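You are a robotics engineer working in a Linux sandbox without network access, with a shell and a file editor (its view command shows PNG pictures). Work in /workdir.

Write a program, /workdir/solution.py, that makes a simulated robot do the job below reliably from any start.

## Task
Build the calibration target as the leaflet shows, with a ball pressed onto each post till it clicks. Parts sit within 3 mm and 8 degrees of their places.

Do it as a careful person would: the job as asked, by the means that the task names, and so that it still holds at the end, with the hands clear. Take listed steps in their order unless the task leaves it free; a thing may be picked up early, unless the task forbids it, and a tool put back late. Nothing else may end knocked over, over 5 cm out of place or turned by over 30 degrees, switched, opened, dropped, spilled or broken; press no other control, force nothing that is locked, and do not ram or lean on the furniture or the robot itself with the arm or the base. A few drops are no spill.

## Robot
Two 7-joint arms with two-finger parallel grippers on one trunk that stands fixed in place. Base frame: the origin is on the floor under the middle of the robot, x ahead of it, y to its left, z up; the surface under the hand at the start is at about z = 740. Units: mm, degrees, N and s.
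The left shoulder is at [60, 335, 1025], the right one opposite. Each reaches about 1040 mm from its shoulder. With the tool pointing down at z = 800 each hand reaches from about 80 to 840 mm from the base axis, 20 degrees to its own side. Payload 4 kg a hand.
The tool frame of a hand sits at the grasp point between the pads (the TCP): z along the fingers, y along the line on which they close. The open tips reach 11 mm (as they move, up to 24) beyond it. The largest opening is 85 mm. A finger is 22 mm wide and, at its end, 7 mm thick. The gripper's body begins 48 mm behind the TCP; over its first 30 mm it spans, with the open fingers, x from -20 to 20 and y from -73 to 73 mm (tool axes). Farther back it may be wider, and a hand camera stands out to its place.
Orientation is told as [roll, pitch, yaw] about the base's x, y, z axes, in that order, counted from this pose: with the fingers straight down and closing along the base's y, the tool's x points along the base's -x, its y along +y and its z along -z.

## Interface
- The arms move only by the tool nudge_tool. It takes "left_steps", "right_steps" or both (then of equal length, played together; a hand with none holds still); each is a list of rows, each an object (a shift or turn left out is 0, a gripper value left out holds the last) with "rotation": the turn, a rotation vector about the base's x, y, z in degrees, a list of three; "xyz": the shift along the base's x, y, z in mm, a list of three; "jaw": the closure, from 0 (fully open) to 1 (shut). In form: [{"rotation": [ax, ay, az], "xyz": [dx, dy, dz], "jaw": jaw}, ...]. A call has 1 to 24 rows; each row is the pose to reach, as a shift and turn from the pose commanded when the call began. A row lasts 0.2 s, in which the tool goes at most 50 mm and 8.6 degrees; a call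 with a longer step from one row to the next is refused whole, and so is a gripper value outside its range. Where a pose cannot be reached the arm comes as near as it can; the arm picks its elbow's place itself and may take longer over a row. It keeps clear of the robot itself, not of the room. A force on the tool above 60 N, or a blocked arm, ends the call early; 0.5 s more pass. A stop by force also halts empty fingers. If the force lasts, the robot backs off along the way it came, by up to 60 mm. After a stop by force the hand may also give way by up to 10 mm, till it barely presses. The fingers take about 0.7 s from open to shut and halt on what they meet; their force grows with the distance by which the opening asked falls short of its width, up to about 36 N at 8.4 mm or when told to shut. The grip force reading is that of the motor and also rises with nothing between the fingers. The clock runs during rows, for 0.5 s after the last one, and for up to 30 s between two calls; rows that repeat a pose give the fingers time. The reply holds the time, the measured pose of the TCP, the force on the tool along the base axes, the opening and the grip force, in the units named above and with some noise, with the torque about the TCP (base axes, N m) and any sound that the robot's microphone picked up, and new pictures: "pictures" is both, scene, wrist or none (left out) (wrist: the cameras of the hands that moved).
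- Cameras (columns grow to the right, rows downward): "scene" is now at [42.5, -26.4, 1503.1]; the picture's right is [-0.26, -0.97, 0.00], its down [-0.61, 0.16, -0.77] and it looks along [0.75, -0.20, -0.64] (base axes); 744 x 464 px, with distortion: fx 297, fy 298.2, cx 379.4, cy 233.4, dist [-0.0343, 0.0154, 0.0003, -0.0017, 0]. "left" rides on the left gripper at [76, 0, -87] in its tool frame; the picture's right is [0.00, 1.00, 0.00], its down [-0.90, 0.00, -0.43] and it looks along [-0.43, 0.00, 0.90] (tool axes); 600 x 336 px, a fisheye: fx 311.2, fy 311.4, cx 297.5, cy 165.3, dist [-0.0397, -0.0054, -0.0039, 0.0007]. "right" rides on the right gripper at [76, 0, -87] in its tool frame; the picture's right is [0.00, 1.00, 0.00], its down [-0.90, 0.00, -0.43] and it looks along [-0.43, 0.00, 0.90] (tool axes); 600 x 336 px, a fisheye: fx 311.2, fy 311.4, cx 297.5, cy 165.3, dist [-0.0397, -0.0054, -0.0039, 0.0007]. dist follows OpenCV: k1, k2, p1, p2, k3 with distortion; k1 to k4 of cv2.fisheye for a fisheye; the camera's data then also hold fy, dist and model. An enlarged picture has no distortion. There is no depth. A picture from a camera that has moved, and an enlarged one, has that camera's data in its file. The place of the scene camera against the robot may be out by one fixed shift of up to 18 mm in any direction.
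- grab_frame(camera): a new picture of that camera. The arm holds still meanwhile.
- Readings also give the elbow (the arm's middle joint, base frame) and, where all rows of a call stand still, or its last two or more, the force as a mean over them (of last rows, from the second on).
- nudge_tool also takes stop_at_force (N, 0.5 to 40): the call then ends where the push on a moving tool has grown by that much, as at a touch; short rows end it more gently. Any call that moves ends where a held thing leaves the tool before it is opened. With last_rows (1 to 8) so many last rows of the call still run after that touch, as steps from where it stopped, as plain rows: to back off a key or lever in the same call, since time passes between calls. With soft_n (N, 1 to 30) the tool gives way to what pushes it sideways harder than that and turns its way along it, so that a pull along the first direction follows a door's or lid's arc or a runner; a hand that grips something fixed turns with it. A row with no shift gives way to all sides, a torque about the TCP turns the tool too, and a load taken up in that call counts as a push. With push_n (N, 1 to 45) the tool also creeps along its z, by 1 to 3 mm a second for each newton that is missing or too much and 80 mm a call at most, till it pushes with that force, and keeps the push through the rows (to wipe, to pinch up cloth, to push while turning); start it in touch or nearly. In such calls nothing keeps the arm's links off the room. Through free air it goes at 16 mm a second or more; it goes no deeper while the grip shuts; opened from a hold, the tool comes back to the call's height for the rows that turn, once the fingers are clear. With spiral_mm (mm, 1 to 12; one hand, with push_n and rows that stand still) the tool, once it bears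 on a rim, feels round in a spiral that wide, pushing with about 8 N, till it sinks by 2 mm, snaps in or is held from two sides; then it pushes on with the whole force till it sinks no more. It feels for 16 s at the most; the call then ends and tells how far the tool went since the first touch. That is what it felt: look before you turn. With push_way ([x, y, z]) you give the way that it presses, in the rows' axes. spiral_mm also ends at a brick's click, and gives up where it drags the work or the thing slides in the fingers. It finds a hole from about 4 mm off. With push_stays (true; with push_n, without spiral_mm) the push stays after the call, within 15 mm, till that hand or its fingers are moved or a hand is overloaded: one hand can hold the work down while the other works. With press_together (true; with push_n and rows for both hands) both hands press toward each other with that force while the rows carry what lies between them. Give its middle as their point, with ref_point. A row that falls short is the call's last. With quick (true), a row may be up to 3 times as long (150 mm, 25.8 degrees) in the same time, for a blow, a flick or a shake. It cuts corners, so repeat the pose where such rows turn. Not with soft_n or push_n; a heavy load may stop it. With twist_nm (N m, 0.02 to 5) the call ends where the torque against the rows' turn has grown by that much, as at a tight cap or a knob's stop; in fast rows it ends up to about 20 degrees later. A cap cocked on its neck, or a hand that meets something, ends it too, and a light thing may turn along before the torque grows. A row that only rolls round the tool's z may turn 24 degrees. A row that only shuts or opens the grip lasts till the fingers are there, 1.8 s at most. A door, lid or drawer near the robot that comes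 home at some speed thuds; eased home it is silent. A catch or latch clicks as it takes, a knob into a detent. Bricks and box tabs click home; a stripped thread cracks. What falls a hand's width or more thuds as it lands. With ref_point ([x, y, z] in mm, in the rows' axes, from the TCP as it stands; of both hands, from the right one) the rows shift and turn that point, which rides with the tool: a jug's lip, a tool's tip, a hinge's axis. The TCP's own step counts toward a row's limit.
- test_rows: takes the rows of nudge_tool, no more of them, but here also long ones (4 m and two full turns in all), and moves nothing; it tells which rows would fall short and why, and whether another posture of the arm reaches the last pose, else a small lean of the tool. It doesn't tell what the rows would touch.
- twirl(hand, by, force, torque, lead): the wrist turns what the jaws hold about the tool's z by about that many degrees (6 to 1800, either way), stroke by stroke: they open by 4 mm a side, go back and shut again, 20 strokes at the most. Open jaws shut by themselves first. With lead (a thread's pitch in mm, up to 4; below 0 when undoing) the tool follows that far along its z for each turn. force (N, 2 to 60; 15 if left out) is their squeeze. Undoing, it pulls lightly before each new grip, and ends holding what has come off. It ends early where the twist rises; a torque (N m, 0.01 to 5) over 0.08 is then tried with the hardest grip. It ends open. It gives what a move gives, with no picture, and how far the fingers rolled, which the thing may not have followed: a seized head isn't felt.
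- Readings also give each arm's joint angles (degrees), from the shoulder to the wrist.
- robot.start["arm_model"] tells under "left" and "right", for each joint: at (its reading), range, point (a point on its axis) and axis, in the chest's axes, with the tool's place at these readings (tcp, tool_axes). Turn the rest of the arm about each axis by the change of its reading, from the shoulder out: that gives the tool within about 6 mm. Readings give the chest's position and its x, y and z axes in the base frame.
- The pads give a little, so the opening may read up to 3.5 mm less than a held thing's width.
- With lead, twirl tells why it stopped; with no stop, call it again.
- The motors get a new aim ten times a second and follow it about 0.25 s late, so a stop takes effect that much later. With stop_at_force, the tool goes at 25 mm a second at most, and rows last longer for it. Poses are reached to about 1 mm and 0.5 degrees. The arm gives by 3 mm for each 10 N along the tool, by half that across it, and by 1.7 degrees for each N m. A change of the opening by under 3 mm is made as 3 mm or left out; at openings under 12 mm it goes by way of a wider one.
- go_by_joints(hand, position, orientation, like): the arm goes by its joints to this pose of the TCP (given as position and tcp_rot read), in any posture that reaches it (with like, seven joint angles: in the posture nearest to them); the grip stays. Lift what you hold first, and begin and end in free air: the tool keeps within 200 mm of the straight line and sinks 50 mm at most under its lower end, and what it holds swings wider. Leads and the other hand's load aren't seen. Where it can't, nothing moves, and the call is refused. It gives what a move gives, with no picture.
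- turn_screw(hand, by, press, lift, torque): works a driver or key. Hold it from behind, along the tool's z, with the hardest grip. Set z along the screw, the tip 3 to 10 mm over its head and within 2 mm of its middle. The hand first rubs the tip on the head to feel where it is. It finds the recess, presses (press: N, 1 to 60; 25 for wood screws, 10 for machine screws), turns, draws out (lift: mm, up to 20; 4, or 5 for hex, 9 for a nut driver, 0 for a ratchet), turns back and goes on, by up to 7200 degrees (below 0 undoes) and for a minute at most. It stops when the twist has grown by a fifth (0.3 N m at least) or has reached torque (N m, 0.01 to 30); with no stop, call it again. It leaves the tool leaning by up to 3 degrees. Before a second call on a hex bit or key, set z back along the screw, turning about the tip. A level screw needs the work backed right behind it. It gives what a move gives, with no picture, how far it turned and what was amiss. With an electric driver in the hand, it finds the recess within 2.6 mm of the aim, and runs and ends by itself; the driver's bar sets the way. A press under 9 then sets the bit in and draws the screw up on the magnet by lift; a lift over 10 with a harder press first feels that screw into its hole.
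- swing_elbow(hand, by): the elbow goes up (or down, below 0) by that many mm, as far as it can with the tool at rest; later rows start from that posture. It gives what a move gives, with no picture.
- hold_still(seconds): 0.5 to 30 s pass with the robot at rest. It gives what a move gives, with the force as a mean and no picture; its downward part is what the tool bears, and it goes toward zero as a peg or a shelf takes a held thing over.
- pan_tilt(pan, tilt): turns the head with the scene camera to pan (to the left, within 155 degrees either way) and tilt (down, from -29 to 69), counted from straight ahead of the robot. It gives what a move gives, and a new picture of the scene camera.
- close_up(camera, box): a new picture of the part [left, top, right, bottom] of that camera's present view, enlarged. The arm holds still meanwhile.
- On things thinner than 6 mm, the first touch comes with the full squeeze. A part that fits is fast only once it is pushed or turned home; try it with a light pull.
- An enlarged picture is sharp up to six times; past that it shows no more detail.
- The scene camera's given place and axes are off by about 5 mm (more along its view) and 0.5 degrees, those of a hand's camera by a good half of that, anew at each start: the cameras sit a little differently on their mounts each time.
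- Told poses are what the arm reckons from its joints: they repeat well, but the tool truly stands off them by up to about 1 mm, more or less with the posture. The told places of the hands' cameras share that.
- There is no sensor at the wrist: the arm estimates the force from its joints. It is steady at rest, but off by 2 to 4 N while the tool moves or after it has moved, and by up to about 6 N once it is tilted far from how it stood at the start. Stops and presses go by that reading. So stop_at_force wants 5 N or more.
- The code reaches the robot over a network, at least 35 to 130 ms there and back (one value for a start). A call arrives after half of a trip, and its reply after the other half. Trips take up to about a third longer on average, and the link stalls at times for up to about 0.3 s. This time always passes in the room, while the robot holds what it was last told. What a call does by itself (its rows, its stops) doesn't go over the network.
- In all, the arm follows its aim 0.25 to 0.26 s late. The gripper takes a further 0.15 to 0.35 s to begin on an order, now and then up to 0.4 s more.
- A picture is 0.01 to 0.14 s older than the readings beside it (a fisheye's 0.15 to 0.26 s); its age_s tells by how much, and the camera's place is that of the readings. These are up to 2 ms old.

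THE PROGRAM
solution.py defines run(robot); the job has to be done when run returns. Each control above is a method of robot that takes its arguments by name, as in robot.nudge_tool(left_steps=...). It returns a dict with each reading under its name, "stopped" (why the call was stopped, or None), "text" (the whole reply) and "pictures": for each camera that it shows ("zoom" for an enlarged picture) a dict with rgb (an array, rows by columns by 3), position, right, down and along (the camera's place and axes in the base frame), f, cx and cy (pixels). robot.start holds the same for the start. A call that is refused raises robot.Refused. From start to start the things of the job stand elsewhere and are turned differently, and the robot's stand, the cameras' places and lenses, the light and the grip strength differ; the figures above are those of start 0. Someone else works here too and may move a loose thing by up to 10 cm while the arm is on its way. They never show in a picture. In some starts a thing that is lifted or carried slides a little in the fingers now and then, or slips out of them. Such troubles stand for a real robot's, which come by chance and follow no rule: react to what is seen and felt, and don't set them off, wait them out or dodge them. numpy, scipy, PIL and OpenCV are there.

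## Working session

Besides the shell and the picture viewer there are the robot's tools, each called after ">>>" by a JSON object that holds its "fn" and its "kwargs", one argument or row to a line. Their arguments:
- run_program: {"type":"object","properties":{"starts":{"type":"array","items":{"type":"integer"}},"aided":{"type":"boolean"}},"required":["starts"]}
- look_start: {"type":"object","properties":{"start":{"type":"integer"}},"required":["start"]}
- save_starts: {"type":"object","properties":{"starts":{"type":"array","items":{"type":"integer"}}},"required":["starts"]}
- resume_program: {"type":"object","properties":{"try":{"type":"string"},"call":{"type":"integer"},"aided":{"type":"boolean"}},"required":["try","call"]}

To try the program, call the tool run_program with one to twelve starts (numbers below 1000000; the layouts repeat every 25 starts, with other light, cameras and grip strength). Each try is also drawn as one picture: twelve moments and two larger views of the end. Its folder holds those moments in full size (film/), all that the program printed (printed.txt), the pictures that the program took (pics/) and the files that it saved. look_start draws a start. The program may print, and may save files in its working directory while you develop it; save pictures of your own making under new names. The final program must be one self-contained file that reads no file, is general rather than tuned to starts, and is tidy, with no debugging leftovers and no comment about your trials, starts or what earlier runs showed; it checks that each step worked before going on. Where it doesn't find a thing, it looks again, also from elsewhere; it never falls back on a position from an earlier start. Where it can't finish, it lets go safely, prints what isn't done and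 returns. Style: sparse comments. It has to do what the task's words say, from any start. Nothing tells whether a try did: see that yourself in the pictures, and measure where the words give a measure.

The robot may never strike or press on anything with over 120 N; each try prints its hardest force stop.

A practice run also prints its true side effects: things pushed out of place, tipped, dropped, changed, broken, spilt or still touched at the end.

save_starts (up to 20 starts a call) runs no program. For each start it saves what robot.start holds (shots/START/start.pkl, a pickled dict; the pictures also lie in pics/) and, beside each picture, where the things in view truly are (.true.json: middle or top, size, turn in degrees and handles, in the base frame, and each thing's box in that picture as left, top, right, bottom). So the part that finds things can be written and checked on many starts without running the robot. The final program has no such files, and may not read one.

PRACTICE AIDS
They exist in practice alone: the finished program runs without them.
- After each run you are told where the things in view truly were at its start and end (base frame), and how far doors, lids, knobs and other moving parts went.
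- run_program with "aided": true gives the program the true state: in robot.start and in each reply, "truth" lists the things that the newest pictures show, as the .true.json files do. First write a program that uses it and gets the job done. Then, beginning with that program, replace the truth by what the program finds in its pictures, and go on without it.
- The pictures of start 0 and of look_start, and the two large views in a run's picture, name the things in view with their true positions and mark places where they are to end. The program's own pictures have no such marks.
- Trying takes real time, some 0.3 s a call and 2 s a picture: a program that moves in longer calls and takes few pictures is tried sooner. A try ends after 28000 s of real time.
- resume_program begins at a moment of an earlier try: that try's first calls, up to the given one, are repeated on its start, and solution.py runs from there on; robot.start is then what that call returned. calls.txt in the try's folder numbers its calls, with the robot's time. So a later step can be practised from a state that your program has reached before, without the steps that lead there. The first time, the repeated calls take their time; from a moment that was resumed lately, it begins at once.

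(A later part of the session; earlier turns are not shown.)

View /workdir/pics/m.png

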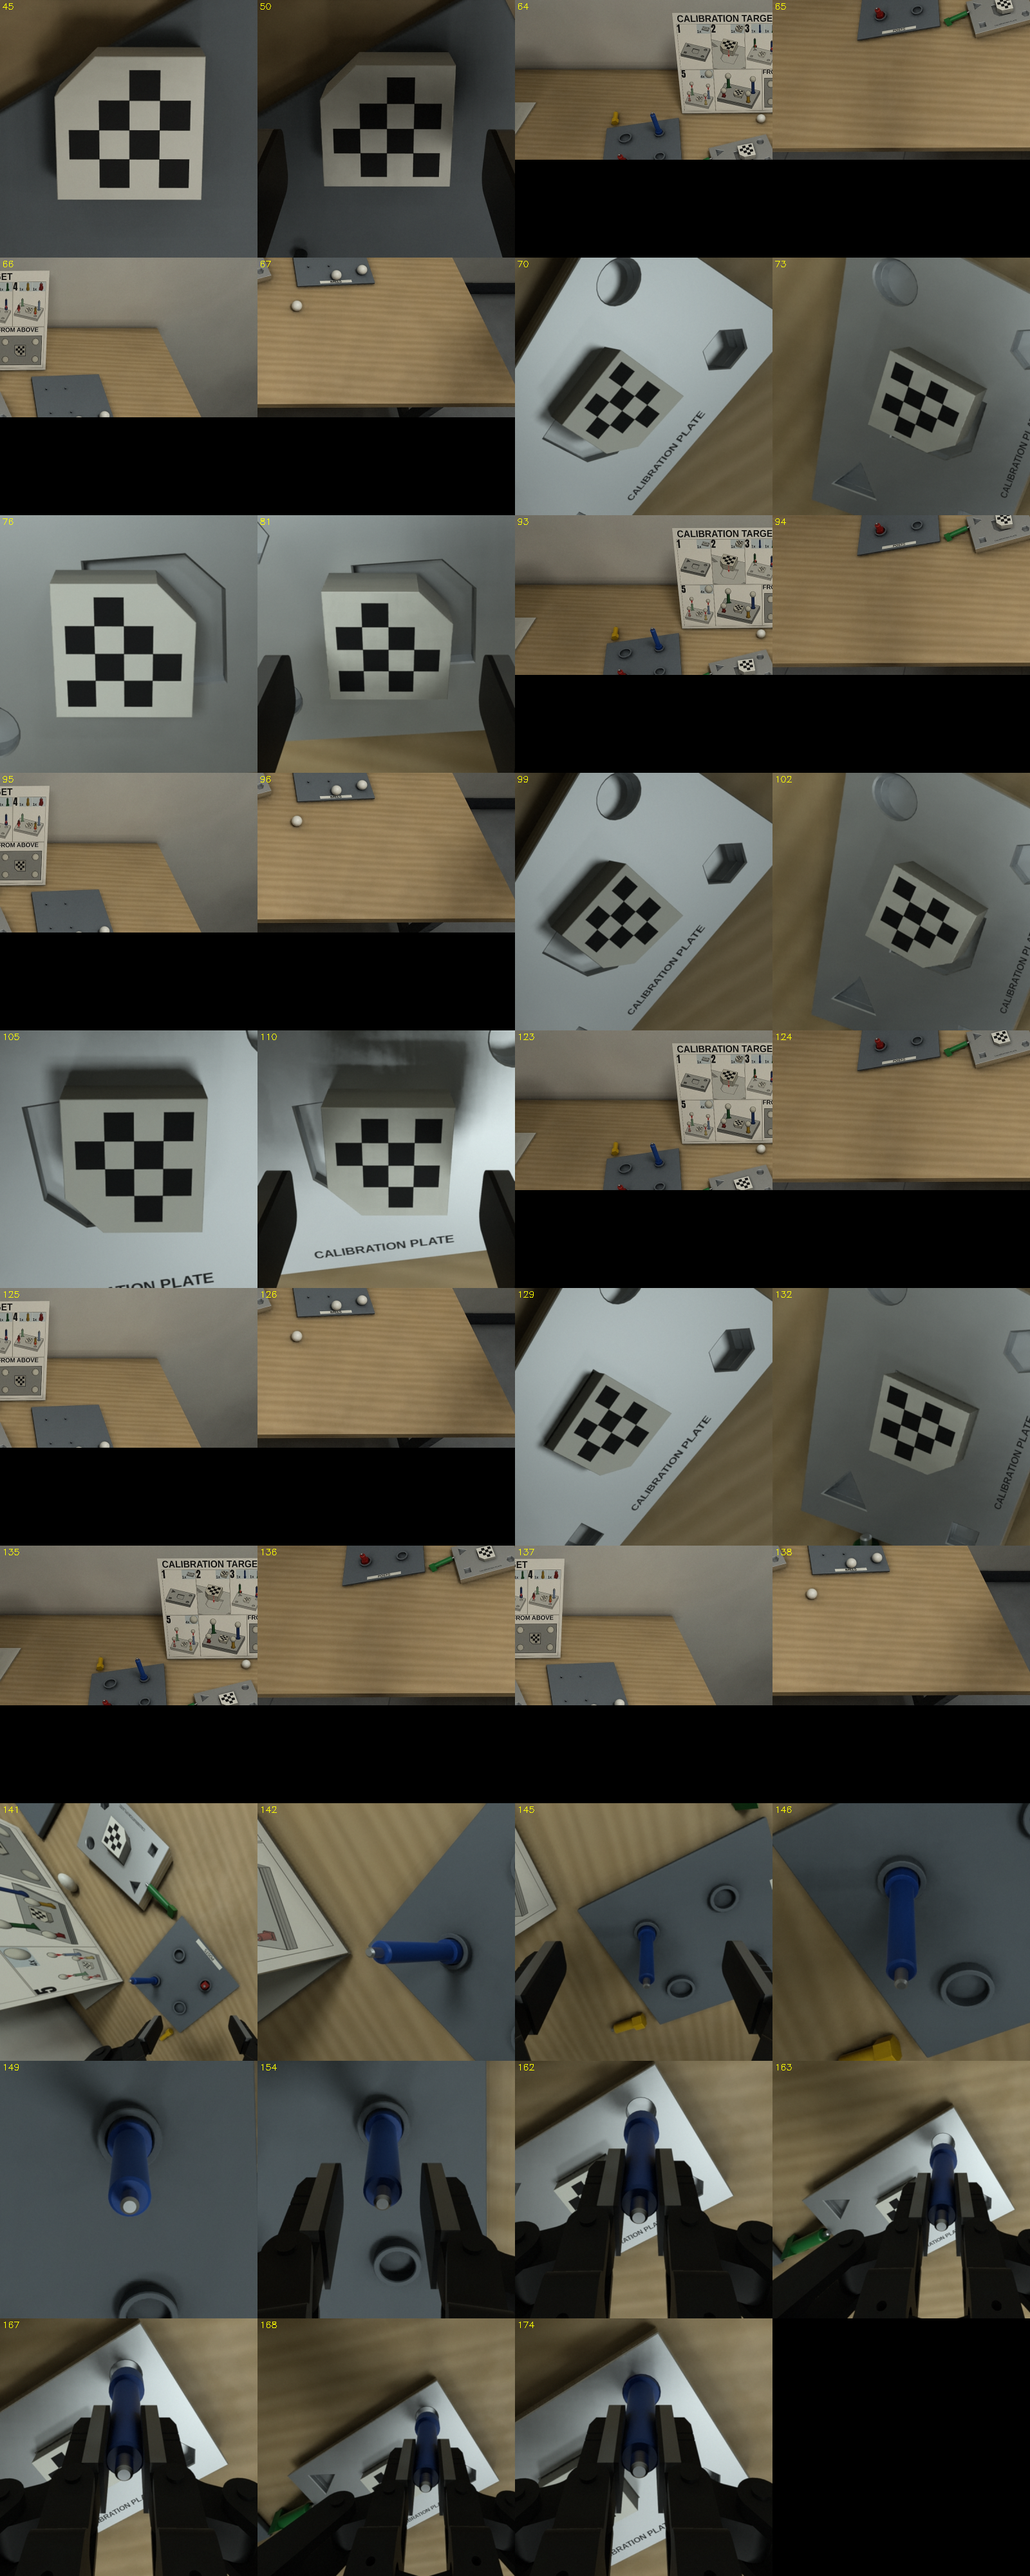

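```bash
cd /workdir && grep -n "slipped" src/*.py; wc -l src/[1-8]*.py; cat src/40_arm.py
```

```text
src/40_arm.py:227:            raise Trouble(f"the {self.release().name} part slipped out of the {self.name} hand")
   124 src/10_base.py
   178 src/20_shapes.py
   224 src/30_vision.py
   286 src/40_arm.py
   364 src/50_plan.py
   352 src/60_survey.py
   304 src/70_bench.py
   323 src/80_job.py
  2155 total
# ---------------------------------------------------------------- the robot

CAMERA_MOUNT = pose([76.0, 0, -87], turn(Y * -25.5) @ turn(Z * 90))
FULL_OPENING, GAP, PINCH = 85.0, 7.5, 4.2


def tip_depth(opening):
    """How far the fingertips reach beyond the TCP."""
    return 11 + np.sqrt(57.15 ** 2 - (opening / 2 - 5.5) ** 2) - 43.5


def finger_solids(opening):
    half, tip = opening / 2, tip_depth(opening)
    pad = corners([-11, half, tip - 38], [11, half + 7.5, tip])
    back = np.vstack([corners([-8, half + 7, tip - 16], [8, half + 8, tip - 15]),
                      corners([-14, half + 2, tip - 46], [14, half + 15, tip - 36])])
    links = np.vstack([corners([-14, half + 8, tip - 52], [14, half + 30, tip - 36]),
                       corners([-20, half + 4, tip - 52], [20, half + 14, tip - 38]), corners([-20, 8, -100], [20, 68, -78])])
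    return [Solid(points * [1, side, 1]) for side in (1, -1) for points in (pad, back, links)]


BODY_SOLIDS = [Solid(corners([-20, -20, -80], [20, 20, -48])), prism(disc(39, 12), -142, -78), prism(disc(47, 12), -355, -142),
               Solid(corners([-56, -19, -132], [-30, 19, -86])), Solid(corners([30, -47, -186], [84, 47, -137])),
               Solid(place(CAMERA_MOUNT, corners([-14, -14, -27], [14, 14, 1])))]


def skin(solids, spacing):
    """Points on the surfaces of solids."""
    points = []
    for solid in solids:
        for a, b, c in solid.points[ConvexHull(solid.points).simplices]:
            n = int(max(np.linalg.norm([b - a, c - a, c - b], axis=1)) / spacing) + 1
            points += [a + (i * (b - a) + j * (c - a)) / n for i in range(n + 1) for j in range(n + 1 - i)]
    points = np.vstack([s.points for s in solids] + [np.array(points)])
    count = sum(len(s.points) for s in solids)
    first = np.unique(np.round(points[count:] / spacing), axis=0, return_index=True)[1]
    return np.vstack([points[:count], points[count:][first]])


BODY_SKIN = skin(BODY_SOLIDS, 14.0)


@functools.cache
def hand_skin(opening):
    """Points on the pads, which reach farther as they close, and on the rest of the hand."""
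    fingers = finger_solids(opening)
    pads = skin(fingers[0::3], 5.0) + Z * (tip_depth(max(opening - 12, 0)) - tip_depth(opening))
    return pads, np.vstack([skin(fingers[1::3] + fingers[2::3], 11.0), BODY_SKIN])


def lean_and_yaw(R):
    lean = swing(-Z, R[:, 2])
    return turn_of(lean), heading(lean.T @ R @ DOWN)


def between(A, B, extra_yaw=0.0, step=40.0, step_turn=7.0):
    """Tool poses from A (left out) to B."""
    (lean_a, yaw_a), (lean_b, yaw_b) = lean_and_yaw(A[:3, :3]), lean_and_yaw(B[:3, :3])
    way, lean, yaw = B[:3, 3] - A[:3, 3], lean_b - lean_a, wrap(yaw_b - yaw_a) + extra_yaw
    n = int(max(np.linalg.norm(way) / step, (np.linalg.norm(lean) + abs(yaw)) / step_turn)) + 1
    s = np.arange(1, n + 1)[:, None] / n
    return pose(A[:3, 3] + s * way, turn(lean_a + s * lean) @ turn((yaw_a + s * yaw) * Z) @ DOWN)


def pixel_box(lens, points, T):
    """The box round these points in a picture of that fisheye at pose T, kept inside the picture."""
    q = place(inv(T), points)
    radius = np.hypot(q[:, 0], q[:, 1])
    ray = np.arctan2(radius, q[:, 2])
    bent = ray * (1 + lens["dist"][0] * ray ** 2 + lens["dist"][1] * ray ** 4)
    pixels = q[:, :2] * (bent / (radius + 1e-9))[:, None] * lens["f"] + [lens["cx"], lens["cy"]]
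    size = np.array(lens["rgb"].shape[1::-1])
    half = np.clip(np.ptp(pixels, axis=0).max() / 2, 25, size.min() / 2 - 1)
    middle = np.clip((pixels.min(0) + pixels.max(0)) / 2, half + 0.5, size - half - 0.5)
    return np.r_[middle - half, middle + half].tolist()


def told_pose(picture):
    axes = np.array([picture["right"], picture["down"], picture["along"]]).T
    return pose(picture["position"], Rotation.from_matrix(axes).as_matrix())


class Link:
    """The robot's controls, its latest readings and what it has heard."""

    def __init__(self, robot):
        self.robot, self.readings, self.heard = robot, dict(robot.start), ""

    def __call__(self, control, **arguments):
        try:
            reply = getattr(self.robot, control)(**arguments)
        except self.robot.Refused as refusal:
            raise Trouble(f"{control} was refused: {refusal}")
        self.readings.update(reply)
        self.heard += f" {reply.get('heard', '')}"
        return reply


class Arm:
    UPPER, FORE, WRIST = 420.8, 314.3, 309.5
    SWIVELS = (20.0, 0.0, 45.0)

    def __init__(self, link, name):
        self.link, self.name, self.side = link, name, 1 if name == "left" else -1
        self.lens = link.robot.start["pictures"][name]
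        self.shoulder = np.add(link.readings["chest position"], link.robot.start["arm_model"][name]["point"][1])
        self.mount, self.gains, self.still = CAMERA_MOUNT, np.ones(3), True
        self.part, self.grip, self.held, self.unreached = None, None, None, []
        self.rest = pose([300, 570 * self.side, 1060], turn(X * -18 * self.side) @ turn(Z * 75 * self.side) @ DOWN)

    def reading(self, what):
        return np.array(self.link.readings[f"{self.name}_{what}"], float)

    @property
    def pose(self):
        R = Rotation.from_euler("xyz", self.reading("tcp_rot"), degrees=True).as_matrix()
        return pose(self.reading("position"), R @ DOWN)

    @property
    def opening(self):
        return float(self.reading("gripper_width"))

    @property
    def twisted(self):
        """Whether the shoulder has turned over, which leaves its first joint little room."""
        return self.reading("joint angles")[1] < 0

    def joints(self, T, swivel):
        """Joint angles for tool poses with the elbow swung outward from the top, and the elbow's height."""
        R = T[..., :3, :3] @ np.diag([-1.0, -1, 1])
        wrist = T[..., :3, 3] - self.WRIST * R[..., 2] - self.shoulder
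        span = np.linalg.norm(wrist, axis=-1, keepdims=True)
        line = wrist / span
        up = unit(Z - line * line[..., 2:])
        aside = np.cos(np.radians(swivel)) * up + np.sin(np.radians(swivel)) * self.side * np.cross(up, line)
        spread = np.clip((self.UPPER ** 2 + span ** 2 - self.FORE ** 2) / (2 * self.UPPER * span), -1, 0.99999)
        upper = spread * line + np.sqrt(1 - spread ** 2) * aside
        fore = unit(wrist - self.UPPER * upper)
        hinge = unit(np.cross(upper, fore))
        level = unit(np.cross(Z, upper))
        M = np.stack([np.cross(hinge, fore), hinge, fore], -2) @ R
        q = np.degrees(np.stack([
            -np.arctan2(upper[..., 1], upper[..., 0]), np.arccos(upper[..., 2]),
            np.arctan2(np.sum(np.cross(level, hinge) * upper, -1), np.sum(level * hinge, -1)),
            np.arccos(np.clip((span[..., 0] ** 2 - self.UPPER ** 2 - self.FORE ** 2) / (2 * self.UPPER * self.FORE), -1, 1)),
            np.arctan2(M[..., 1, 2], M[..., 0, 2]), np.arccos(np.clip(M[..., 2, 2], -1, 1)),
            np.arctan2(M[..., 2, 1], -M[..., 2, 0])], -1))
        q[..., 0::2] *= self.side
        return q, self.shoulder[2] + self.UPPER * upper[..., 2]

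    def roll(self, T):
        return self.joints(T, self.SWIVELS[0])[0][..., 6]

    def margins(self, T, swivel, roll=True):
        q = self.joints(T, swivel)[0]
        room = [q[..., 3] - 15, 143 - q[..., 3], 116 - q[..., 5], q[..., 5] - 10, 170 - np.abs(q[..., 4])]
        wrist = (T[..., :3, 3] - self.WRIST * T[..., :3, 2]) * [1, 1, 0]
        room += [(np.linalg.norm(wrist - body * [1, -1, 0], axis=-1) - 200) / 4 for body in (self.shoulder, 0 * Z)]
        return np.min(room + ([165 - np.abs(q[..., 6])] if roll else []), 0)

    def ease(self, T, roll=True):
        """Degrees left to the nearest joint limit at these tool poses."""
        return np.max([self.margins(T, s, roll) - abs(s - self.SWIVELS[0]) / 5 for s in self.SWIVELS], 0)

    def posture(self, T):
        return self.joints(T, max(self.SWIVELS, key=lambda s: min(self.margins(T, s), 25) - abs(s - self.SWIVELS[0]) / 5))

    def drawn_in(self, T, by):
        """The pose moved toward the shoulder by that much, or by more if it is out of reach."""
        wrist = T[:3, 3] - self.WRIST * T[:3, 2] - self.shoulder
        out = np.hypot(wrist[0], wrist[1])
        most = np.sqrt(max((self.UPPER + self.FORE - 8) ** 2 - wrist[2] ** 2, 0))
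        return shifted(T, -wrist * [1, 1, 0] / out * max(min(by, out - 380), out - most, 0))

    def path(self, start, stations, step):
        """Tool poses from start through the stations, turning the way round that the last joint allows."""
        roll, poses = self.reading("joint angles")[6], []
        for goal in stations:
            if poses and np.allclose(start, goal, atol=0.01):
                continue
            options = []
            for extra in (0, 360, -360):
                way = between(start, goal, extra, step, step / 40 * 4 + 3)
                rolls = np.unwrap(self.roll(np.r_[[start], way]), period=360)
                end = rolls[-1] - rolls[0] + roll + wrap(rolls[0] - roll)
                options.append((abs(end - self.posture(goal)[0][6]), way, end))
            _, way, roll = min(options, key=lambda option: option[0])
            poses.append(way)
            start = goal
        return np.concatenate(poses)

    def follow(self, poses, **options):
        """Runs through the poses, a row each. Tells whether it was stopped."""
        base = self.pose
        for first in range(0, len(poses), 24):
            chunk = poses[first:first + 24]
            rows = [{"xyz": (T[:3, 3] - base[:3, 3]).tolist(), "rotation": turn_of(T[:3, :3] @ base[:3, :3].T).tolist()}
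                    for T in chunk]
            stopped = self.link("nudge_tool", **{self.name + "_steps": rows}, **options)["stopped"]
            base, self.still = chunk[-1], False
            if "left the tool" in str(stopped):
                self.settle()
            self.check_hold()
            if stopped or not self.is_at(base, 4.0, 2.0):
                break
        return bool(stopped)

    def move(self, goal, step=40.0):
        for _ in range(3):
            if self.follow(between(self.pose, goal, step=step)):
                raise Trouble(f"the {self.name} hand was stopped")
            if self.is_at(goal, 2.0):
                return

    def feel(self, goal, step, force):
        """Goes gently toward a pose. Tells whether it met something."""
        return self.follow(between(self.pose, goal, step=step), stop_at_force=force)

    def rise(self, by):
        self.move(shifted(self.pose, Z * by), step=12.0)

    def press(self, force, rows=6, **options):
        self.follow([self.pose] * rows, push_n=force, push_way=[0, 0, -1], **options)

    def check_hold(self):
        if self.part and self.opening < self.grip.width - PINCH + 1.5:
            raise Trouble(f"the {self.release().name} part slipped out of the {self.name} hand")

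    def release(self):
        part, self.part = self.part, None
        self.set_opening(self.grip.width + 2 * GAP)
        return part

    def is_at(self, T, distance=3.0, degrees=1.5):
        now = self.pose
        return np.linalg.norm(now[:3, 3] - T[:3, 3]) < distance and twist(now, T) < degrees

    def jump(self, goal):
        """Goes to a pose in free air by the joints, into the preferred posture."""
        angles = Rotation.from_matrix(goal[:3, :3] @ DOWN).as_euler("xyz", degrees=True)
        self.link("go_by_joints", hand=self.name, position=goal[:3, 3].tolist(), orientation=angles.tolist(),
                  like=self.posture(goal)[0].tolist())
        self.still = False

    def raise_elbow(self):
        low = self.posture(self.pose)[1] - self.reading("elbow")[2]
        if low > 50:
            self.link("swing_elbow", hand=self.name, by=float(low))

    def set_opening(self, opening):
        if abs(opening - self.opening) > 2:
            self.link("nudge_tool", **{self.name + "_steps": [{"jaw": float(np.clip(1 - opening / FULL_OPENING, 0, 1))}]})
            self.still = False

    def settle(self):
        if not self.still:
            self.link("hold_still", seconds=0.5)
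            self.still = True
            self.check_hold()

    def look(self, points):
        """An enlarged picture of these points by the hand's camera."""
        self.settle()
        T = self.pose @ self.mount
        picture = self.link("close_up", camera=self.name, box=pixel_box(self.lens, points, T))["pictures"]["zoom"]
        view = View(picture, T)
        view.rgb *= self.gains
        view.screens = [(solid, self.pose) for solid in finger_solids(max(self.opening - 1, 0)) + BODY_SOLIDS[:2]]
        return view

    def look_round(self, point, radius):
        across = swing(Z, place(self.pose, self.mount[:3, 3]) - point)[:, :2]
        return self.look(point + disc(radius, 8) @ across.T)

    def calibrate(self):
        """Finds the camera's place on the hand from the open pads. Gives the share of edge found and that place."""
        views = [self.look(place(self.pose, corners([-14, y - 10, -28], [14, y + 10, 14]))) for y in (46, -46)]
        for view in views:
            view.T, view.screens = CAMERA_MOUNT, []
        pads, upward = SHAPES["pads"], pose(R=DOWN)
        starts = [shifted(slides(view, pads, upward, 14, 1)[0], view.T[:3, 2] * depth) for view in views for depth in (-4, 0, 4)]
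        T, share, _ = best_fit(views, pads, starts, [9, 9, 9, 0.3, 0.3, 0.3], reaches=(6, 3, 1.5, 0.7, 0.4),
                               pivot=DOWN @ CAMERA_MOUNT[:3, 3])
        return share, inv(T @ upward) @ CAMERA_MOUNT
```

```bash
cd /workdir && cat src/7*.py
```

```text
# ---------------------------------------------------------------- keeping track of the bench

SEATS = ("tile", "blue", "green", "yellow", "red", "red ball", "yellow ball", "green ball", "blue ball")
GLANCES = ((35.0, 45.0), (-35.0, 45.0))


def part_for(seat):
    return seat.split()[-1]


def seat_poses(seat):
    """The poses on the plate at which a part sits in that seat."""
    if seat == "tile":
        return pose(-Z * POCKET_DEPTH)[None]
    length, _, symmetry, socket = POSTS[seat.split()[0]]
    height, step = (length - PIN_LENGTH + BALL_FLAT, 15) if part_for(seat) == "ball" else (0, symmetry)
    return pose([*socket, height - SOCKET_DEPTH], turn(np.arange(0, 360, step)[:, None] * Z))


def level_fit(view, thing, radius, yaw=4.0):
    """Refits a thing at its height and tilt. Gives its pose, the share of edge found and the number of edge points."""
    starts = [thing.T] + level_slides(view, thing.shape, thing.T, radius, 2)
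    slack = [4, 4, 0.3, 0.01, 0.01, 0.01 if thing.name == "ball" else yaw]
    return best_fit([view], thing.shape, starts, slack, reaches=(3, 1.5, 0.8, 0.5))


class Bench:
    """What is known of the things on the table, and the looks and moves that keep it up to date."""

    def __init__(self, robot):
        self.link = Link(robot)
        self.arms = [Arm(self.link, name) for name in HANDS]
        self.plate = self.leaflet = self.ground = None
        self.boards, self.loose, self.seated, self.attempts, self.phantoms = [], [], {}, [], []
        self.scene_fix = np.eye(4)

    def supports(self):
        return [self.plate] * bool(self.plate) + self.boards

    def mounted(self):
        return [Thing(part_for(seat), self.plate.T @ T) for seat, T in self.seated.items()]

    def things(self):
        return self.supports() + [self.leaflet] * bool(self.leaflet) + self.mounted() + self.loose

    def relief(self, *without):
        return Relief([thing for thing in self.things() if thing not in without], self.ground)

    def wanted(self, name):
        """How many of these parts have to lie loose."""
        held = sum(arm.part.name == name for arm in self.arms if arm.part)
        return sum(part_for(seat) == name and seat not in self.seated for seat in SEATS) - held

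    def go(self, arm, goal, level=CEILING):
        """Moves one hand through free air, with the other one out of its way."""
        for other in self.arms:
            if other is not arm and goal is not arm.rest:
                self.park(other)
        for attempt in range(3):
            awry = arm.twisted and not arm.part and attempt < 2
            if arm.is_at(goal) and not awry:
                return
            if awry or attempt == 2:
                self.regain(arm)
            way = route(arm, goal, self.relief(), level, 20.0 if arm.part else 40.0)
            if arm.follow(way):
                raise Trouble(f"the {arm.name} hand was stopped on its way")
            arm.settle()
            note("go", arm.name, attempt, len(way), arm.is_at(goal), (arm.posture(arm.pose)[1] - arm.reading("elbow")[2]).round())
            arm.raise_elbow()
        if not arm.is_at(goal):
            arm.unreached.append(goal)
            raise Trouble(f"the {arm.name} hand cannot get there")

    def regain(self, arm):
        """Takes an arm out of an awkward posture."""
        for _ in range(4):
            arm.follow(route(arm, arm.rest, self.relief(), CEILING + 100, 30.0))
            if arm.pose[2, 3] > CEILING + 90:
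                note("jump", arm.name, arm.pose[:3, 3], arm.reading("joint angles"))
                return arm.jump(arm.rest)
            self.link("swing_elbow", hand=arm.name, by=-40.0)

    def park(self, arm):
        self.go(arm, arm.rest)

    def scene(self, pan=0.0, down=51.0):
        """The head's view, with the hands out of it."""
        for arm in self.arms:
            self.park(arm)
        if np.abs(np.subtract(self.link.readings["head pan, tilt"], [pan, down])).max() > 0.5:
            self.link("pan_tilt", pan=pan, tilt=down)
        lens, tiles = self.link.robot.start["pictures"]["scene"], []
        for side in itertools.product((-1, 1), repeat=2):
            middle = [lens["cx"], lens["cy"]] + lens["f"] * np.multiply(side, [0.375, 0.22])
            half = lens["f"] * np.array([0.385, 0.24])
            box = np.clip(np.r_[middle - half, middle + half], 0, lens["rgb"].shape[1::-1] * 2)
            tiles.append(self.link("close_up", camera="scene", box=box.tolist())["pictures"]["zoom"])
        view = mosaic(tiles, told_pose(tiles[0]) @ self.scene_fix)
        view.rgb *= balance(view, self.relief())
        return view

    def screened(self, view, subject):
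        """The view, knowing which things may hide the subject."""
        things = [thing for thing in self.things() if thing not in self.loose or subject not in self.supports()]
        things = [thing for thing in things if np.linalg.norm(thing.middle - subject.middle) > 3 and thing not in self.boards]
        view.screens += [(solid, thing.T) for thing in things for solid in thing.shape.cover]
        view.screens += [(solid, arm.pose @ arm.held) for arm in self.arms if arm.part and arm.part is not subject
                         for solid in arm.part.shape.cover]
        return view

    def look(self, arm, thing, margin):
        return self.screened(arm.look(thing.box(margin)), thing)

    def overview(self, point, radius, arms=None):
        """Goes to see a piece of the table from above. Gives the arm and its view."""
        relief = self.relief()
        options = [(arm, *viewpoints(arm, point, 1.9 * radius, [(0, 22)], relief)) for arm in arms or self.arms]
        arm, T, _, _ = min(options, key=lambda option: option[3].min(initial=np.inf))
        if not len(T):
            raise Trouble("no hand can look there")
        self.go(arm, T[0])
        return arm, arm.look(point + at_height(disc(radius, 8), 0))

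    def prepare(self, view):
        """Calibrates the cameras and measures the things that lie under the parts."""
        self.leaflet = find_leaflet(view)
        self.leaflet.doubt = 30.0
        for arm in self.arms:
            self.calibrate(arm)
        self.find_plate(view)
        self.find_boards(view)
        T = register(view, self.supports())
        note("register", T[:3, 3] - view.eye)
        self.scene_fix = inv(view.T) @ T
        view.T = T
        self.leaflet = find_leaflet(view)
        note("leaflet", show(self.leaflet.T))

    def calibrate(self, arm):
        arm.set_opening(FULL_OPENING)
        results = []
        for x, y, yaw in ((380, 220, 90), (380, 360, 110), (420, 120, 60), (340, 420, 20)):
            self.go(arm, pose([x, y * arm.side, CEILING + 60], turn(Z * yaw * arm.side) @ DOWN))
            results.append(arm.calibrate())
            note("calibrate", arm.name, round(results[-1][0], 2), results[-1][1][:3, 3])
            if results[-1][0] > 0.7:
                break
        arm.mount = max(results, key=lambda result: result[0])[1]
        gains = balance(arm.look(place(arm.pose, corners([-50, -70, 150], [70, 70, 150]))), self.relief())
        arm.gains = gains / gains.mean()
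        note("gains", arm.gains)

    def find_plate(self, scene):
        def score(share, plate):
            parts = [Thing(seat, plate.T @ T) for seat, T in self.seated.items() if part_for(seat) != "ball"]
            return share + 0.04 * sum(presence(view, part) > 0.5 for part in parts), plate

        for other in itertools.chain([scene], (self.scene(*head) for head in GLANCES)):
            for rough in plate_places(other):
                _, view = self.overview(rough[:3, 3], 150)
                fits = [score(*fixture(view, "plate", turned(rough, (half - 3, half + 3)), 45)) for half in (0, 180)]
                share, plate = max(fits, key=lambda found: found[0])
                note("plate", round(share, 2), show(plate.T), [round(f[0], 2) for f in fits])
                if share > 0.33:
                    self.plate = plate
                    return
        raise Lost("the plate is not to be seen")

    def find_boards(self, scene):
        self.boards = []
        for rough in board_places(scene):
            names = [name for name in BOARDS if name not in [board.name for board in self.boards]]
            if names and np.linalg.norm(rough[:2, 3] - self.plate.T[:2, 3]) > 130:
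                _, view = self.overview(rough[:3, 3], 175)
                fits = [fixture(view, name, turned(rough, range(0, 360, 90)), 45) for name in names]
                share, board = max(fits, key=lambda found: found[0])
                note("board", [round(f[0], 2) for f in fits], board.name, show(board.T))
                self.boards += [board] * int(share > 0.33)

    def survey(self):
        """Brings all up to date from the head's view."""
        view = self.scene()
        if self.ground is None:
            self.prepare(view)
        self.loose = []
        if not self.stays(view, self.plate):
            self.find_plate(view)
        if not all([self.stays(view, board) for board in self.boards]):
            self.find_boards(view)
        if not self.stays(view, self.leaflet):
            self.leaflet = find_leaflet(view)
        for seat, thing in zip(list(self.seated), self.mounted()):
            note("seated", seat, round(presence(view, thing), 2))
            if presence(view, thing) < 0.25:
                del self.seated[seat]
        self.ground = hull_of(view, self.spot(view))

    def stays(self, scene, thing):
        scene.screens = []
        T, share, _ = fit([self.screened(scene, thing)], thing.shape, thing.T, [3, 3, 0.01, 0.002, 0.002, 1], reaches=(3, 2, 1))
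        scene.screens = []
        note("stays", thing.name, round(share, 2), (T[:3, 3] - thing.T[:3, 3]).round(1))
        return share > 0.27 and np.abs(place(T, thing.shape.points) - place(thing.T, thing.shape.points)).max() < 6

    def spot(self, view):
        """Adds the loose parts that the view shows. Gives the mask of foreign things."""
        def cover(things, mask):
            for thing in things:
                view.silhouette(thing.shape.cover, thing.T, mask)
            return mask

        taken = cover([self.leaflet] + self.mounted() + self.loose, np.zeros(view.rgb.shape[:2], np.uint8))
        strange = foreign(view, cover(self.supports(), taken.copy()))
        level = view.on_level(np.stack(np.meshgrid(*map(np.arange, taken.shape[::-1])), -1), TABLE + 25)
        taken |= strange | (np.abs(level[..., 0] - 640) > 400) | (np.abs(level[..., 1]) > 800)
        for solid, T in view.screens:
            view.silhouette([solid], T, taken)
        supports = Relief(self.supports())
        for name in ("tile", *POSTS, "ball"):
            missing = self.wanted(name) - sum(thing.name == name for thing in self.loose)
            if missing > 0:
                free = 1 - spread(taken, 1)
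                found = find_post(view, name, free, supports) if name in POSTS else FINDERS[name](view, free, supports)
                found = [(score, self.perched(thing, view)) for score, thing in found]
                found = [(score - 0.25 * self.refuted(thing, view), thing) for score, thing in found
                         if free[cover([thing], np.zeros_like(free)) > 0].sum() > 0.4 * cover([thing], np.zeros_like(free)).sum()]
                found.sort(key=lambda item: -item[0])
                note("spot", name, [(round(score, 2), thing.middle.round().tolist(), round(tilt(thing.T))) for score, thing in found[:missing + 1]])
                new = [thing for score, thing in found if score > {"tile": 0.4, "ball": 0.3}.get(name, 0.1)][:missing]
                for thing in new:
                    thing.seen_from = view.eye
                self.loose += new
                cover(new, taken)
        return strange

    def perched(self, thing, view):
        """A ball that is seen in line with the pin of a bare post is taken to have dropped onto it."""
        for seat in SEATS:
            if thing.name == part_for(seat) == "ball" and seat not in self.seated and seat.split()[0] in self.seated:
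                ball = Thing("ball", shifted(self.plate.T @ seat_poses(seat)[0], Z * PIN_LENGTH / 2), 3.0)
                aside = np.linalg.norm(np.cross(ball.middle - view.eye, unit(thing.middle - view.eye)))
                if aside < 7 and not self.refuted(ball, view):
                    return ball
        return thing

    def refuted(self, thing, view):
        """How often a closer look has found nothing where this view seems to show a thing."""
        return sum(other.name == thing.name and np.linalg.norm(other.middle - thing.middle) < 20
                   and np.linalg.norm(other.seen_from - view.eye) < 80 for other in self.phantoms)

    def tried(self, part):
        """How often work on such a part has begun at this place."""
        return sum(name == part.name and np.linalg.norm(middle - part.middle) < 20 for name, middle in self.attempts)

    def search(self, name):
        """The loose parts of that name. If none is known, it looks from elsewhere."""
        heads = list(GLANCES)
        spots = [np.array([x, y, TABLE]) for y in (0, 280, -280, 560, -560) for x in (740, 450)]
        while not any(thing.name == name for thing in self.loose):
            if heads:
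                self.spot(self.scene(*heads.pop(0)))
            elif spots:
                _, view = self.overview(spots.pop(0), 190)
                view.rgb *= balance(view, self.relief())
                self.spot(view)
            else:
                raise Lost(f"no {name} part is to be found")
        return [thing for thing in self.loose if thing.name == name]

    def sighting(self, arm, part):
        """A point on the hand camera's line of sight to a loose part."""
        if part.name not in POSTS:
            return part.middle
        view = arm.look_round(part.middle, 115)
        free = 1 - view.silhouette(self.leaflet.shape.cover, self.leaflet.T)
        points = [middle for _, middle in colour_patches(view, part.name, free, part.middle[2])]
        return min(points, key=lambda point: np.linalg.norm(point - part.middle), default=part.middle)

    def inspect(self, part):
        """Measures a loose part from several sides."""
        relief, sides = self.relief(), four_sides if part.name == "ball" else two_sides
        arm, _, stations = min(((arm, *sides(arm, part.middle, relief)) for arm in self.arms), key=lambda option: option[1])
        if not len(stations):
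            raise Trouble(f"no hand can look at the {part.name} part")
        views, points, radius = [], [], np.linalg.norm(part.shape.points - part.shape.middle, axis=1).max() + 16
        for T in sorted(stations, key=lambda T: abs(arm.roll(T) - arm.reading("joint angles")[6])):
            self.go(arm, T)
            points.append(self.sighting(arm, part))
            views.append(self.screened(arm.look_round(points[-1], radius), part))
        if part.name == "ball":
            T, share = fit_ball(views, part.middle)
        elif part.name == "tile":
            T, share = fit_tile(views, part.T)
        else:
            shares = [colour_share(part.name, view.rgb) for view in views]
            T, share = fit_post(views, shares, part.name, meeting(views, points), None, 22)[0]
        note("inspect", part.name, arm.name, round(share, 2), show(T), "was", show(part.T), "aim", (np.array(points) - place(T, part.shape.middle)).round().tolist())
        if share < 0.3:
            self.phantoms.append(part)
            raise Trouble(f"the {part.name} part is not where it seemed")
        part.T, part.doubt = rested(part.shape, T), 0.0
```

```bash
cd /workdir && cat src/80_job.py
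```

```text
# ---------------------------------------------------------------- the job

class Builder:
    def __init__(self, bench):
        self.bench, self.link = bench, bench.link

    def build(self):
        bench, tries = self.bench, collections.Counter()
        while True:
            seat = None
            try:
                self.free_hands()
                bench.survey()
                seat = next((seat for seat in SEATS if seat not in bench.seated), None)
                if seat is None:
                    return
                note("====", seat, tries[seat] + 1)
                self.advance(seat)
            except MISHAPS as trouble:
                note("TROUBLE", repr(trouble), "" if isinstance(trouble, Trouble) else __import__("traceback").format_exc())
                print(f"Trying again: {trouble}.")
                tries[seat] += 6 * isinstance(trouble, Lost)
            tries[seat] += 1
            if tries[seat] >= 20:
                return

    def advance(self, seat):
        """Seats a part, or first puts it or its neighbour where it can be done."""
        bench = self.bench
        parts = bench.search(part_for(seat))
        part = min(parts, key=lambda part: self.trouble_with(part, seat))
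        bench.inspect(part)
        bench.attempts.append((part.name, part.middle))
        goals = bench.plate.T @ seat_poses(seat)
        if part.name != "ball" and any(sits_at(part, goal) for goal in goals):
            bench.seated[seat] = inv(bench.plate.T) @ next(goal for goal in goals if sits_at(part, goal))
            return
        if part.name == "ball" and np.linalg.norm(part.middle - goals[0, :3, 3] - Z) < PIN_LENGTH / 2:
            return self.press_perched(part, seat)
        low = part.name not in POSTS or tilt(part.T) > 35
        if not (low and bench.tried(part) % 4 == 0):
            plan = self.plan(part, goals, 0.0, 35) if tilt(part.T) < 35 else None
            if plan:
                self.pick(part, plan)
                return self.insert(plan.arm, seat, inv(bench.plate.T) @ plan.goal)
            for other in sorted(bench.loose, key=lambda other: np.linalg.norm(other.middle - part.middle)):
                if other is not part and self.plan_aside(part, other) and self.plan_aside(other):
                    bench.inspect(other)
                elif other is not part:
                    continue
                plan = self.plan_aside(other)
                if plan:
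                    self.pick(other, plan)
                    return self.set_down(plan.arm, plan.goal)
        if not low:
            raise Trouble(f"the {part.name} part cannot be gripped where it stands")
        self.drag(part, *best_drag(part, bench.relief(part), bench.arms))

    def trouble_with(self, part, seat):
        goals = self.bench.plate.T @ seat_poses(seat)
        if np.linalg.norm(part.middle - goals[0, :3, 3]) < BALL_RADIUS:
            return 0
        plan = self.plan(part, goals, 0.0, 35)
        return (plan.cost if plan else 20) + 5 * self.bench.tried(part)

    def plan(self, part, goals, costs, most_lean, *without):
        bench = self.bench
        options = free_grasps(part, bench.relief(*without), bench.arms)
        return best_plan(part, options, goals, costs, bench.relief(part, *without), most_lean)

    def plan_aside(self, part, *without):
        return self.plan(part, *resting_places(part, self.bench.relief(part), self.bench.arms), 62, *without)

    def replan(self, arm, goals, costs, most_lean):
        """The best of these goals for the part in the hand."""
        arm.part.T = arm.pose @ arm.held
        grasp = arm, arm.grip, inv(arm.held)[None], np.zeros(1)
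        plan = best_plan(arm.part, [grasp], goals, costs, self.bench.relief(), most_lean)
        if not plan:
            raise Trouble(f"the {arm.part.name} part cannot be put there in this grip")
        return plan.goal

    def follow_part(self, arm, part):
        """Checks that a part is still there, and corrects its pose."""
        T, share, count = level_fit(self.bench.look(arm, part, 12), part, 5)
        note("follow", part.name, round(share, 2), count, (T[:3, 3] - part.T[:3, 3]).round(1), round(heading(T) - heading(part.T), 1))
        if count > 40:
            if share < max(0.5 - 0.07 * self.bench.tried(part), 0.22):
                raise Trouble(f"the {part.name} part has been moved")
            part.T = T

    def lower(self, arm, goal):
        if arm.feel(goal, 10.0, 10):
            raise Trouble(f"the {arm.name} hand met something on its way down")

    def approach(self, part, plan):
        """Brings the open fingers to just above their grasp."""
        arm = plan.arm
        note("pick", part.name, arm.name, round(plan.cost, 1), att(part.T @ plan.grasp), att(plan.goal @ plan.grasp), "open", plan.grip.opening, "hold", plan.grip.hold(plan.grasp).round(1), "goal", show(plan.goal))
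        self.bench.go(arm, aloft(part.T @ plan.grasp, np.vstack(hand_skin(plan.grip.opening))))
        self.follow_part(arm, part)
        arm.set_opening(plan.grip.opening)
        arm.move(shifted(part.T @ plan.grasp, Z * (arm.pose[2, 3] - (part.T @ plan.grasp)[2, 3])))
        self.lower(arm, shifted(part.T @ plan.grasp, Z * 22))
        self.follow_part(arm, part)

    def pick(self, part, plan):
        bench, arm, width = self.bench, plan.arm, plan.grip.width
        self.approach(part, plan)
        arm.move(shifted(part.T @ plan.grasp, Z * 20))
        self.lower(arm, part.T @ plan.grasp)
        arm.set_opening(width - PINCH)
        arm.settle()
        note("shut", arm.opening, arm.reading("gripper_force"), arm.reading("wrist_force"))
        if abs(arm.opening - width) > 2.2:
            arm.set_opening(max(plan.grip.opening, arm.opening + 6))
            raise Trouble(f"the fingers did not close well on the {part.name} part")
        arm.part, arm.grip, arm.held = part, plan.grip, gripped(part, inv(arm.pose) @ part.T)
        bench.loose.remove(part)
        arm.rise(20)

    def drag(self, part, arm, touch, shift):
        """Draws a part along the table under the shut fingertips."""
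        note("drag", part.name, arm.name, att(touch), shift.round())
        self.bench.go(arm, aloft(touch, np.vstack(hand_skin(0))))
        self.follow_part(arm, part)
        arm.set_opening(0)
        higher = max(part.top - place(touch, hand_skin(0)[0])[:, 2].min(), 0)
        self.lower(arm, shifted(touch, Z * (higher + 10)))
        arm.feel(shifted(touch, -Z * 5), 2.0, 5)
        note("touch", (arm.pose[:3, 3] - touch[:3, 3]).round(1), arm.reading("wrist_force"))
        if not -4 < arm.pose[2, 3] - touch[2, 3] < higher + 4:
            raise Trouble(f"the fingertips did not find the top of the {part.name} part")
        arm.follow(between(arm.pose, shifted(arm.pose, shift), step=3.5), push_n=7, push_way=[0, 0, -1])
        note("dragged", (arm.pose[:3, 3] - touch[:3, 3]).round(1), arm.reading("wrist_force"))
        self.clear(arm)

    def check_grip(self, arm):
        """Measures how the part sits in the fingers."""
        arm.settle()
        part, axes = arm.part, arm.pose[:3, :3]
        part.T = arm.pose @ arm.held
        views = [self.bench.look(arm, part, 10)]
        free = 0.01 if part.name == "ball" else 1.0
        slack = [0.8, 0.2, 0.15, 0.1 * free, 0.4 * free, 2 * free]
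        T, share, _ = fit(views, part.shape, part.T, slack, reaches=(1.5, 0.8, 0.5), axes=axes)
        pinch = pose(Z * (tip_depth(arm.opening) - 7))
        starts = [shifted(arm.pose @ pinch @ pose(R=turn(Y * a)) @ inv(pinch) @ arm.held, -Z * d)
                  for a in ((0,) if part.name == "ball" else (0, -8, 8)) for d in (-4, 0, 4, 8) + (13, 18) * (part.name in POSTS)]
        slid, slid_share, _ = best_fit(views, part.shape, starts, [4, 0.2, 4, 0.1 * free, 8 * free, 5 * free], axes=axes)
        note("grip", part.name, round(share, 2), rel(arm, T), round(slid_share, 2), rel(arm, slid))
        part.T = slid if slid_share > share + (0.2 if part.name == "ball" else 0.07) else T
        arm.held = inv(arm.pose) @ part.T

    def carry(self, arm, goal, level):
        """Takes the held part to hang over the goal, above that level."""
        G = goal @ inv(arm.held)
        points = np.vstack([*hand_skin(round(arm.opening)), place(arm.held, arm.part.shape.points)])
        self.bench.go(arm, shifted(G, Z * max(level - place(G, points)[:, 2].min(), 25)), TABLE + 30)
        self.check_grip(arm)

    def follow_plate(self, arm):
        """Corrects the plate's pose. Tells whether it is still there."""
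        plate = self.bench.plate
        T, share, _ = level_fit(self.bench.look(arm, plate, 3), plate, 6, 2.0)
        note("plate", round(share, 2), (T[:3, 3] - plate.T[:3, 3]).round(1), round(heading(T) - heading(plate.T), 1))
        if share > 0.25:
            plate.T = T
        return share > 0.25

    def aim(self, arm, seat, sitting):
        """The held part's goal, as seen from close by."""
        bench = self.bench
        if not self.follow_plate(arm):
            raise Trouble("the plate is not where it was")
        goal = bench.plate.T @ sitting
        if part_for(seat) == "ball":
            name = seat.split()[0]
            post = Thing(name, bench.plate.T @ bench.seated[name])
            T, share, _ = fit([bench.look(arm, post, 6)], post.shape, post.T, [0.7, 0.7, 0.2, 0.1, 0.1, 2], reaches=(2, 1, 0.5))
            note("post", round(share, 2), (T[:3, 3] - post.T[:3, 3]).round(1))
            if share > 0.2:
                goal = shifted(goal, (T[:3, 3] - post.T[:3, 3]) * [1, 1, 0])
        return goal

    def insert(self, arm, seat, sitting):
        bench, name = self.bench, arm.part.name
        entry = {"tile": POCKET_DEPTH, "ball": PIN_LENGTH}.get(name, SOCKET_DEPTH)
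        for _ in range(2):
            self.carry(arm, bench.plate.T @ sitting, max(thing.top for thing in [bench.plate] + bench.mounted()) + 20)
            if self.follow_plate(arm):
                break
            bench.find_plate(bench.scene())
            sitting = inv(bench.plate.T) @ self.replan(arm, bench.plate.T @ seat_poses(seat), 0.0, 40)
        else:
            raise Trouble("the plate is not to be seen")
        for _ in range(3):
            G = bench.plate.T @ sitting @ inv(arm.held)
            arm.move(shifted(G, Z * max(arm.pose[2, 3] - G[2, 3], entry + 14)), step=12.0)
            self.lower(arm, shifted(G, Z * (entry + 14)))
            self.check_grip(arm)
            goal = self.aim(arm, seat, sitting)
            note("room", bench.relief().hand_rise(goal @ inv(arm.held), round(arm.opening), 0).round(1))
            if bench.relief().hand_rise(goal @ inv(arm.held), round(arm.opening), 0) > 4.5:
                raise Trouble(f"the fingers are in the way of the {name} part")
            if self.push_home(arm, goal, entry):
                break
            arm.rise(entry + 14)
        else:
            raise Trouble(f"the {name} part does not go in")
        self.finish(arm, arm.release(), seat, goal)

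    def press_perched(self, ball, seat):
        """Presses home a ball that has dropped onto its pin."""
        ball.T = pose(ball.middle)
        plan = self.plan(ball, ball.T[None], 0.0, 35)
        if not plan:
            raise Trouble("no hand can press the ball there")
        self.approach(ball, plan)
        self.bench.loose.remove(ball)
        self.link.heard = ""
        self.finish(plan.arm, ball, seat, self.bench.plate.T @ seat_poses(seat)[0])

    def finish(self, arm, part, seat, goal):
        """Makes a ball click, draws the hand back and checks that the part sits well."""
        bench, name = self.bench, part.name
        if name == "ball" and "snap" not in self.link.heard:
            self.press_on(arm, goal)
        part.T = goal
        self.clear(arm)
        slack = [3, 3, 0.5] + [0.01 if name == "ball" else 3] * 3
        T, share, _ = fit([bench.look(arm, part, 12)], part.shape, goal, slack, reaches=(3, 1.5, 0.8, 0.5))
        note("verify", round(share, 2), show(inv(goal) @ T))
        if share < 0.25 or not sits_at(Thing(name, T), goal):
            raise Trouble(f"the {name} part does not sit well")
        bench.seated[seat] = min(seat_poses(seat), key=lambda sitting: twist(bench.plate.T @ sitting, goal))

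    def push_home(self, arm, goal, entry):
        """Lowers the held part into its seat and presses it. Tells whether it went in."""
        def stuck():
            note("   left", ((arm.pose @ arm.held)[:3, 3] - goal[:3, 3]).round(1), arm.reading("wrist_force"), self.link.heard.split())
            return (arm.pose @ arm.held)[2, 3] - goal[2, 3] > entry / 2 and "snap" not in self.link.heard

        G = goal @ inv(arm.held)
        arm.move(shifted(G, Z * (entry + 5)), step=12.0)
        self.link.heard = ""
        arm.feel(shifted(G, -Z * 5), 2.0, 7)
        arm.set_opening(0)
        arm.press(11, 8)
        if stuck():
            arm.press(11, spiral_mm=3)
        if stuck():
            return False
        self.check_grip(arm)
        return not stuck()

    def press_on(self, arm, ball):
        """Presses a ball with the shut fingertips till it clicks."""
        touch = fingertips_on(ball[:3, 3] + Z * BALL_RADIUS, arm.pose[:3, :3])
        arm.rise(touch[2, 3] + 10 - arm.pose[2, 3])
        arm.set_opening(0)
        arm.move(shifted(touch, Z * 6), step=12.0)
        arm.feel(shifted(touch, -Z * 6), 3.0, 8)
        note("touch", (arm.pose[:3, 3] - touch[:3, 3]).round(1), arm.opening)
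        for force in (24, 32, 42):
            if "snap" not in self.link.heard:
                arm.press(force)
                note("press_on", force, (arm.pose[:3, 3] - touch[:3, 3]).round(1), arm.reading("wrist_force"), self.link.heard.split())
        if "snap" not in self.link.heard:
            print("A ball gave no click, though it was pressed hard.")

    def set_down(self, arm, goal):
        self.carry(arm, goal, TABLE + 45)
        G = goal @ inv(arm.held)
        arm.move(shifted(G, Z * (arm.pose[2, 3] - G[2, 3])), step=12.0)
        self.lower(arm, shifted(G, Z * 12))
        self.check_grip(arm)
        G = goal @ inv(arm.held)
        arm.move(shifted(G, Z * 8), step=12.0)
        arm.feel(shifted(G, -Z * 4), 2.0, 6)
        note("set down", (arm.pose[:3, 3] - G[:3, 3]).round(1), arm.reading("wrist_force"))
        part = arm.release()
        part.T = goal
        self.bench.loose.append(part)
        self.clear(arm)

    def clear(self, arm):
        """Lifts an empty hand straight out, and opens it."""
        lowest = place(arm.pose, np.vstack(hand_skin(round(arm.opening))))[:, 2].min()
        if lowest < CEILING:
            arm.move(arm.drawn_in(shifted(arm.pose, Z * (CEILING + 5 - lowest)), 0), step=15.0)
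        arm.set_opening(FULL_OPENING)

    def free_hands(self):
        """Sets down whatever a hand still holds after a step went wrong."""
        for arm in self.bench.arms:
            try:
                if arm.part:
                    arm.rise(25)
                    self.set_down(arm, self.replan(arm, *resting_places(arm.part, self.bench.relief(), self.bench.arms), 62))
            except MISHAPS as trouble:
                note("TROUBLE freeing", repr(trouble))
                print(f"Letting go where it is: {trouble}.")
                if arm.part:
                    arm.feel(shifted(arm.pose, Z * (TABLE - arm.pose[2, 3])), 5.0, 7)
                    arm.release()
            self.clear(arm)


def run(robot):
    bench = Bench(robot)
    builder = Builder(bench)
    builder.build()
    try:
        builder.free_hands()
        for arm in bench.arms:
            bench.park(arm)
    except MISHAPS as trouble:
        print(f"Stopped: {trouble}.")
    missing = [seat for seat in SEATS if seat not in bench.seated]
    print("Not done: " + ", ".join(missing) + "." if missing else "The calibration target is built.")
```

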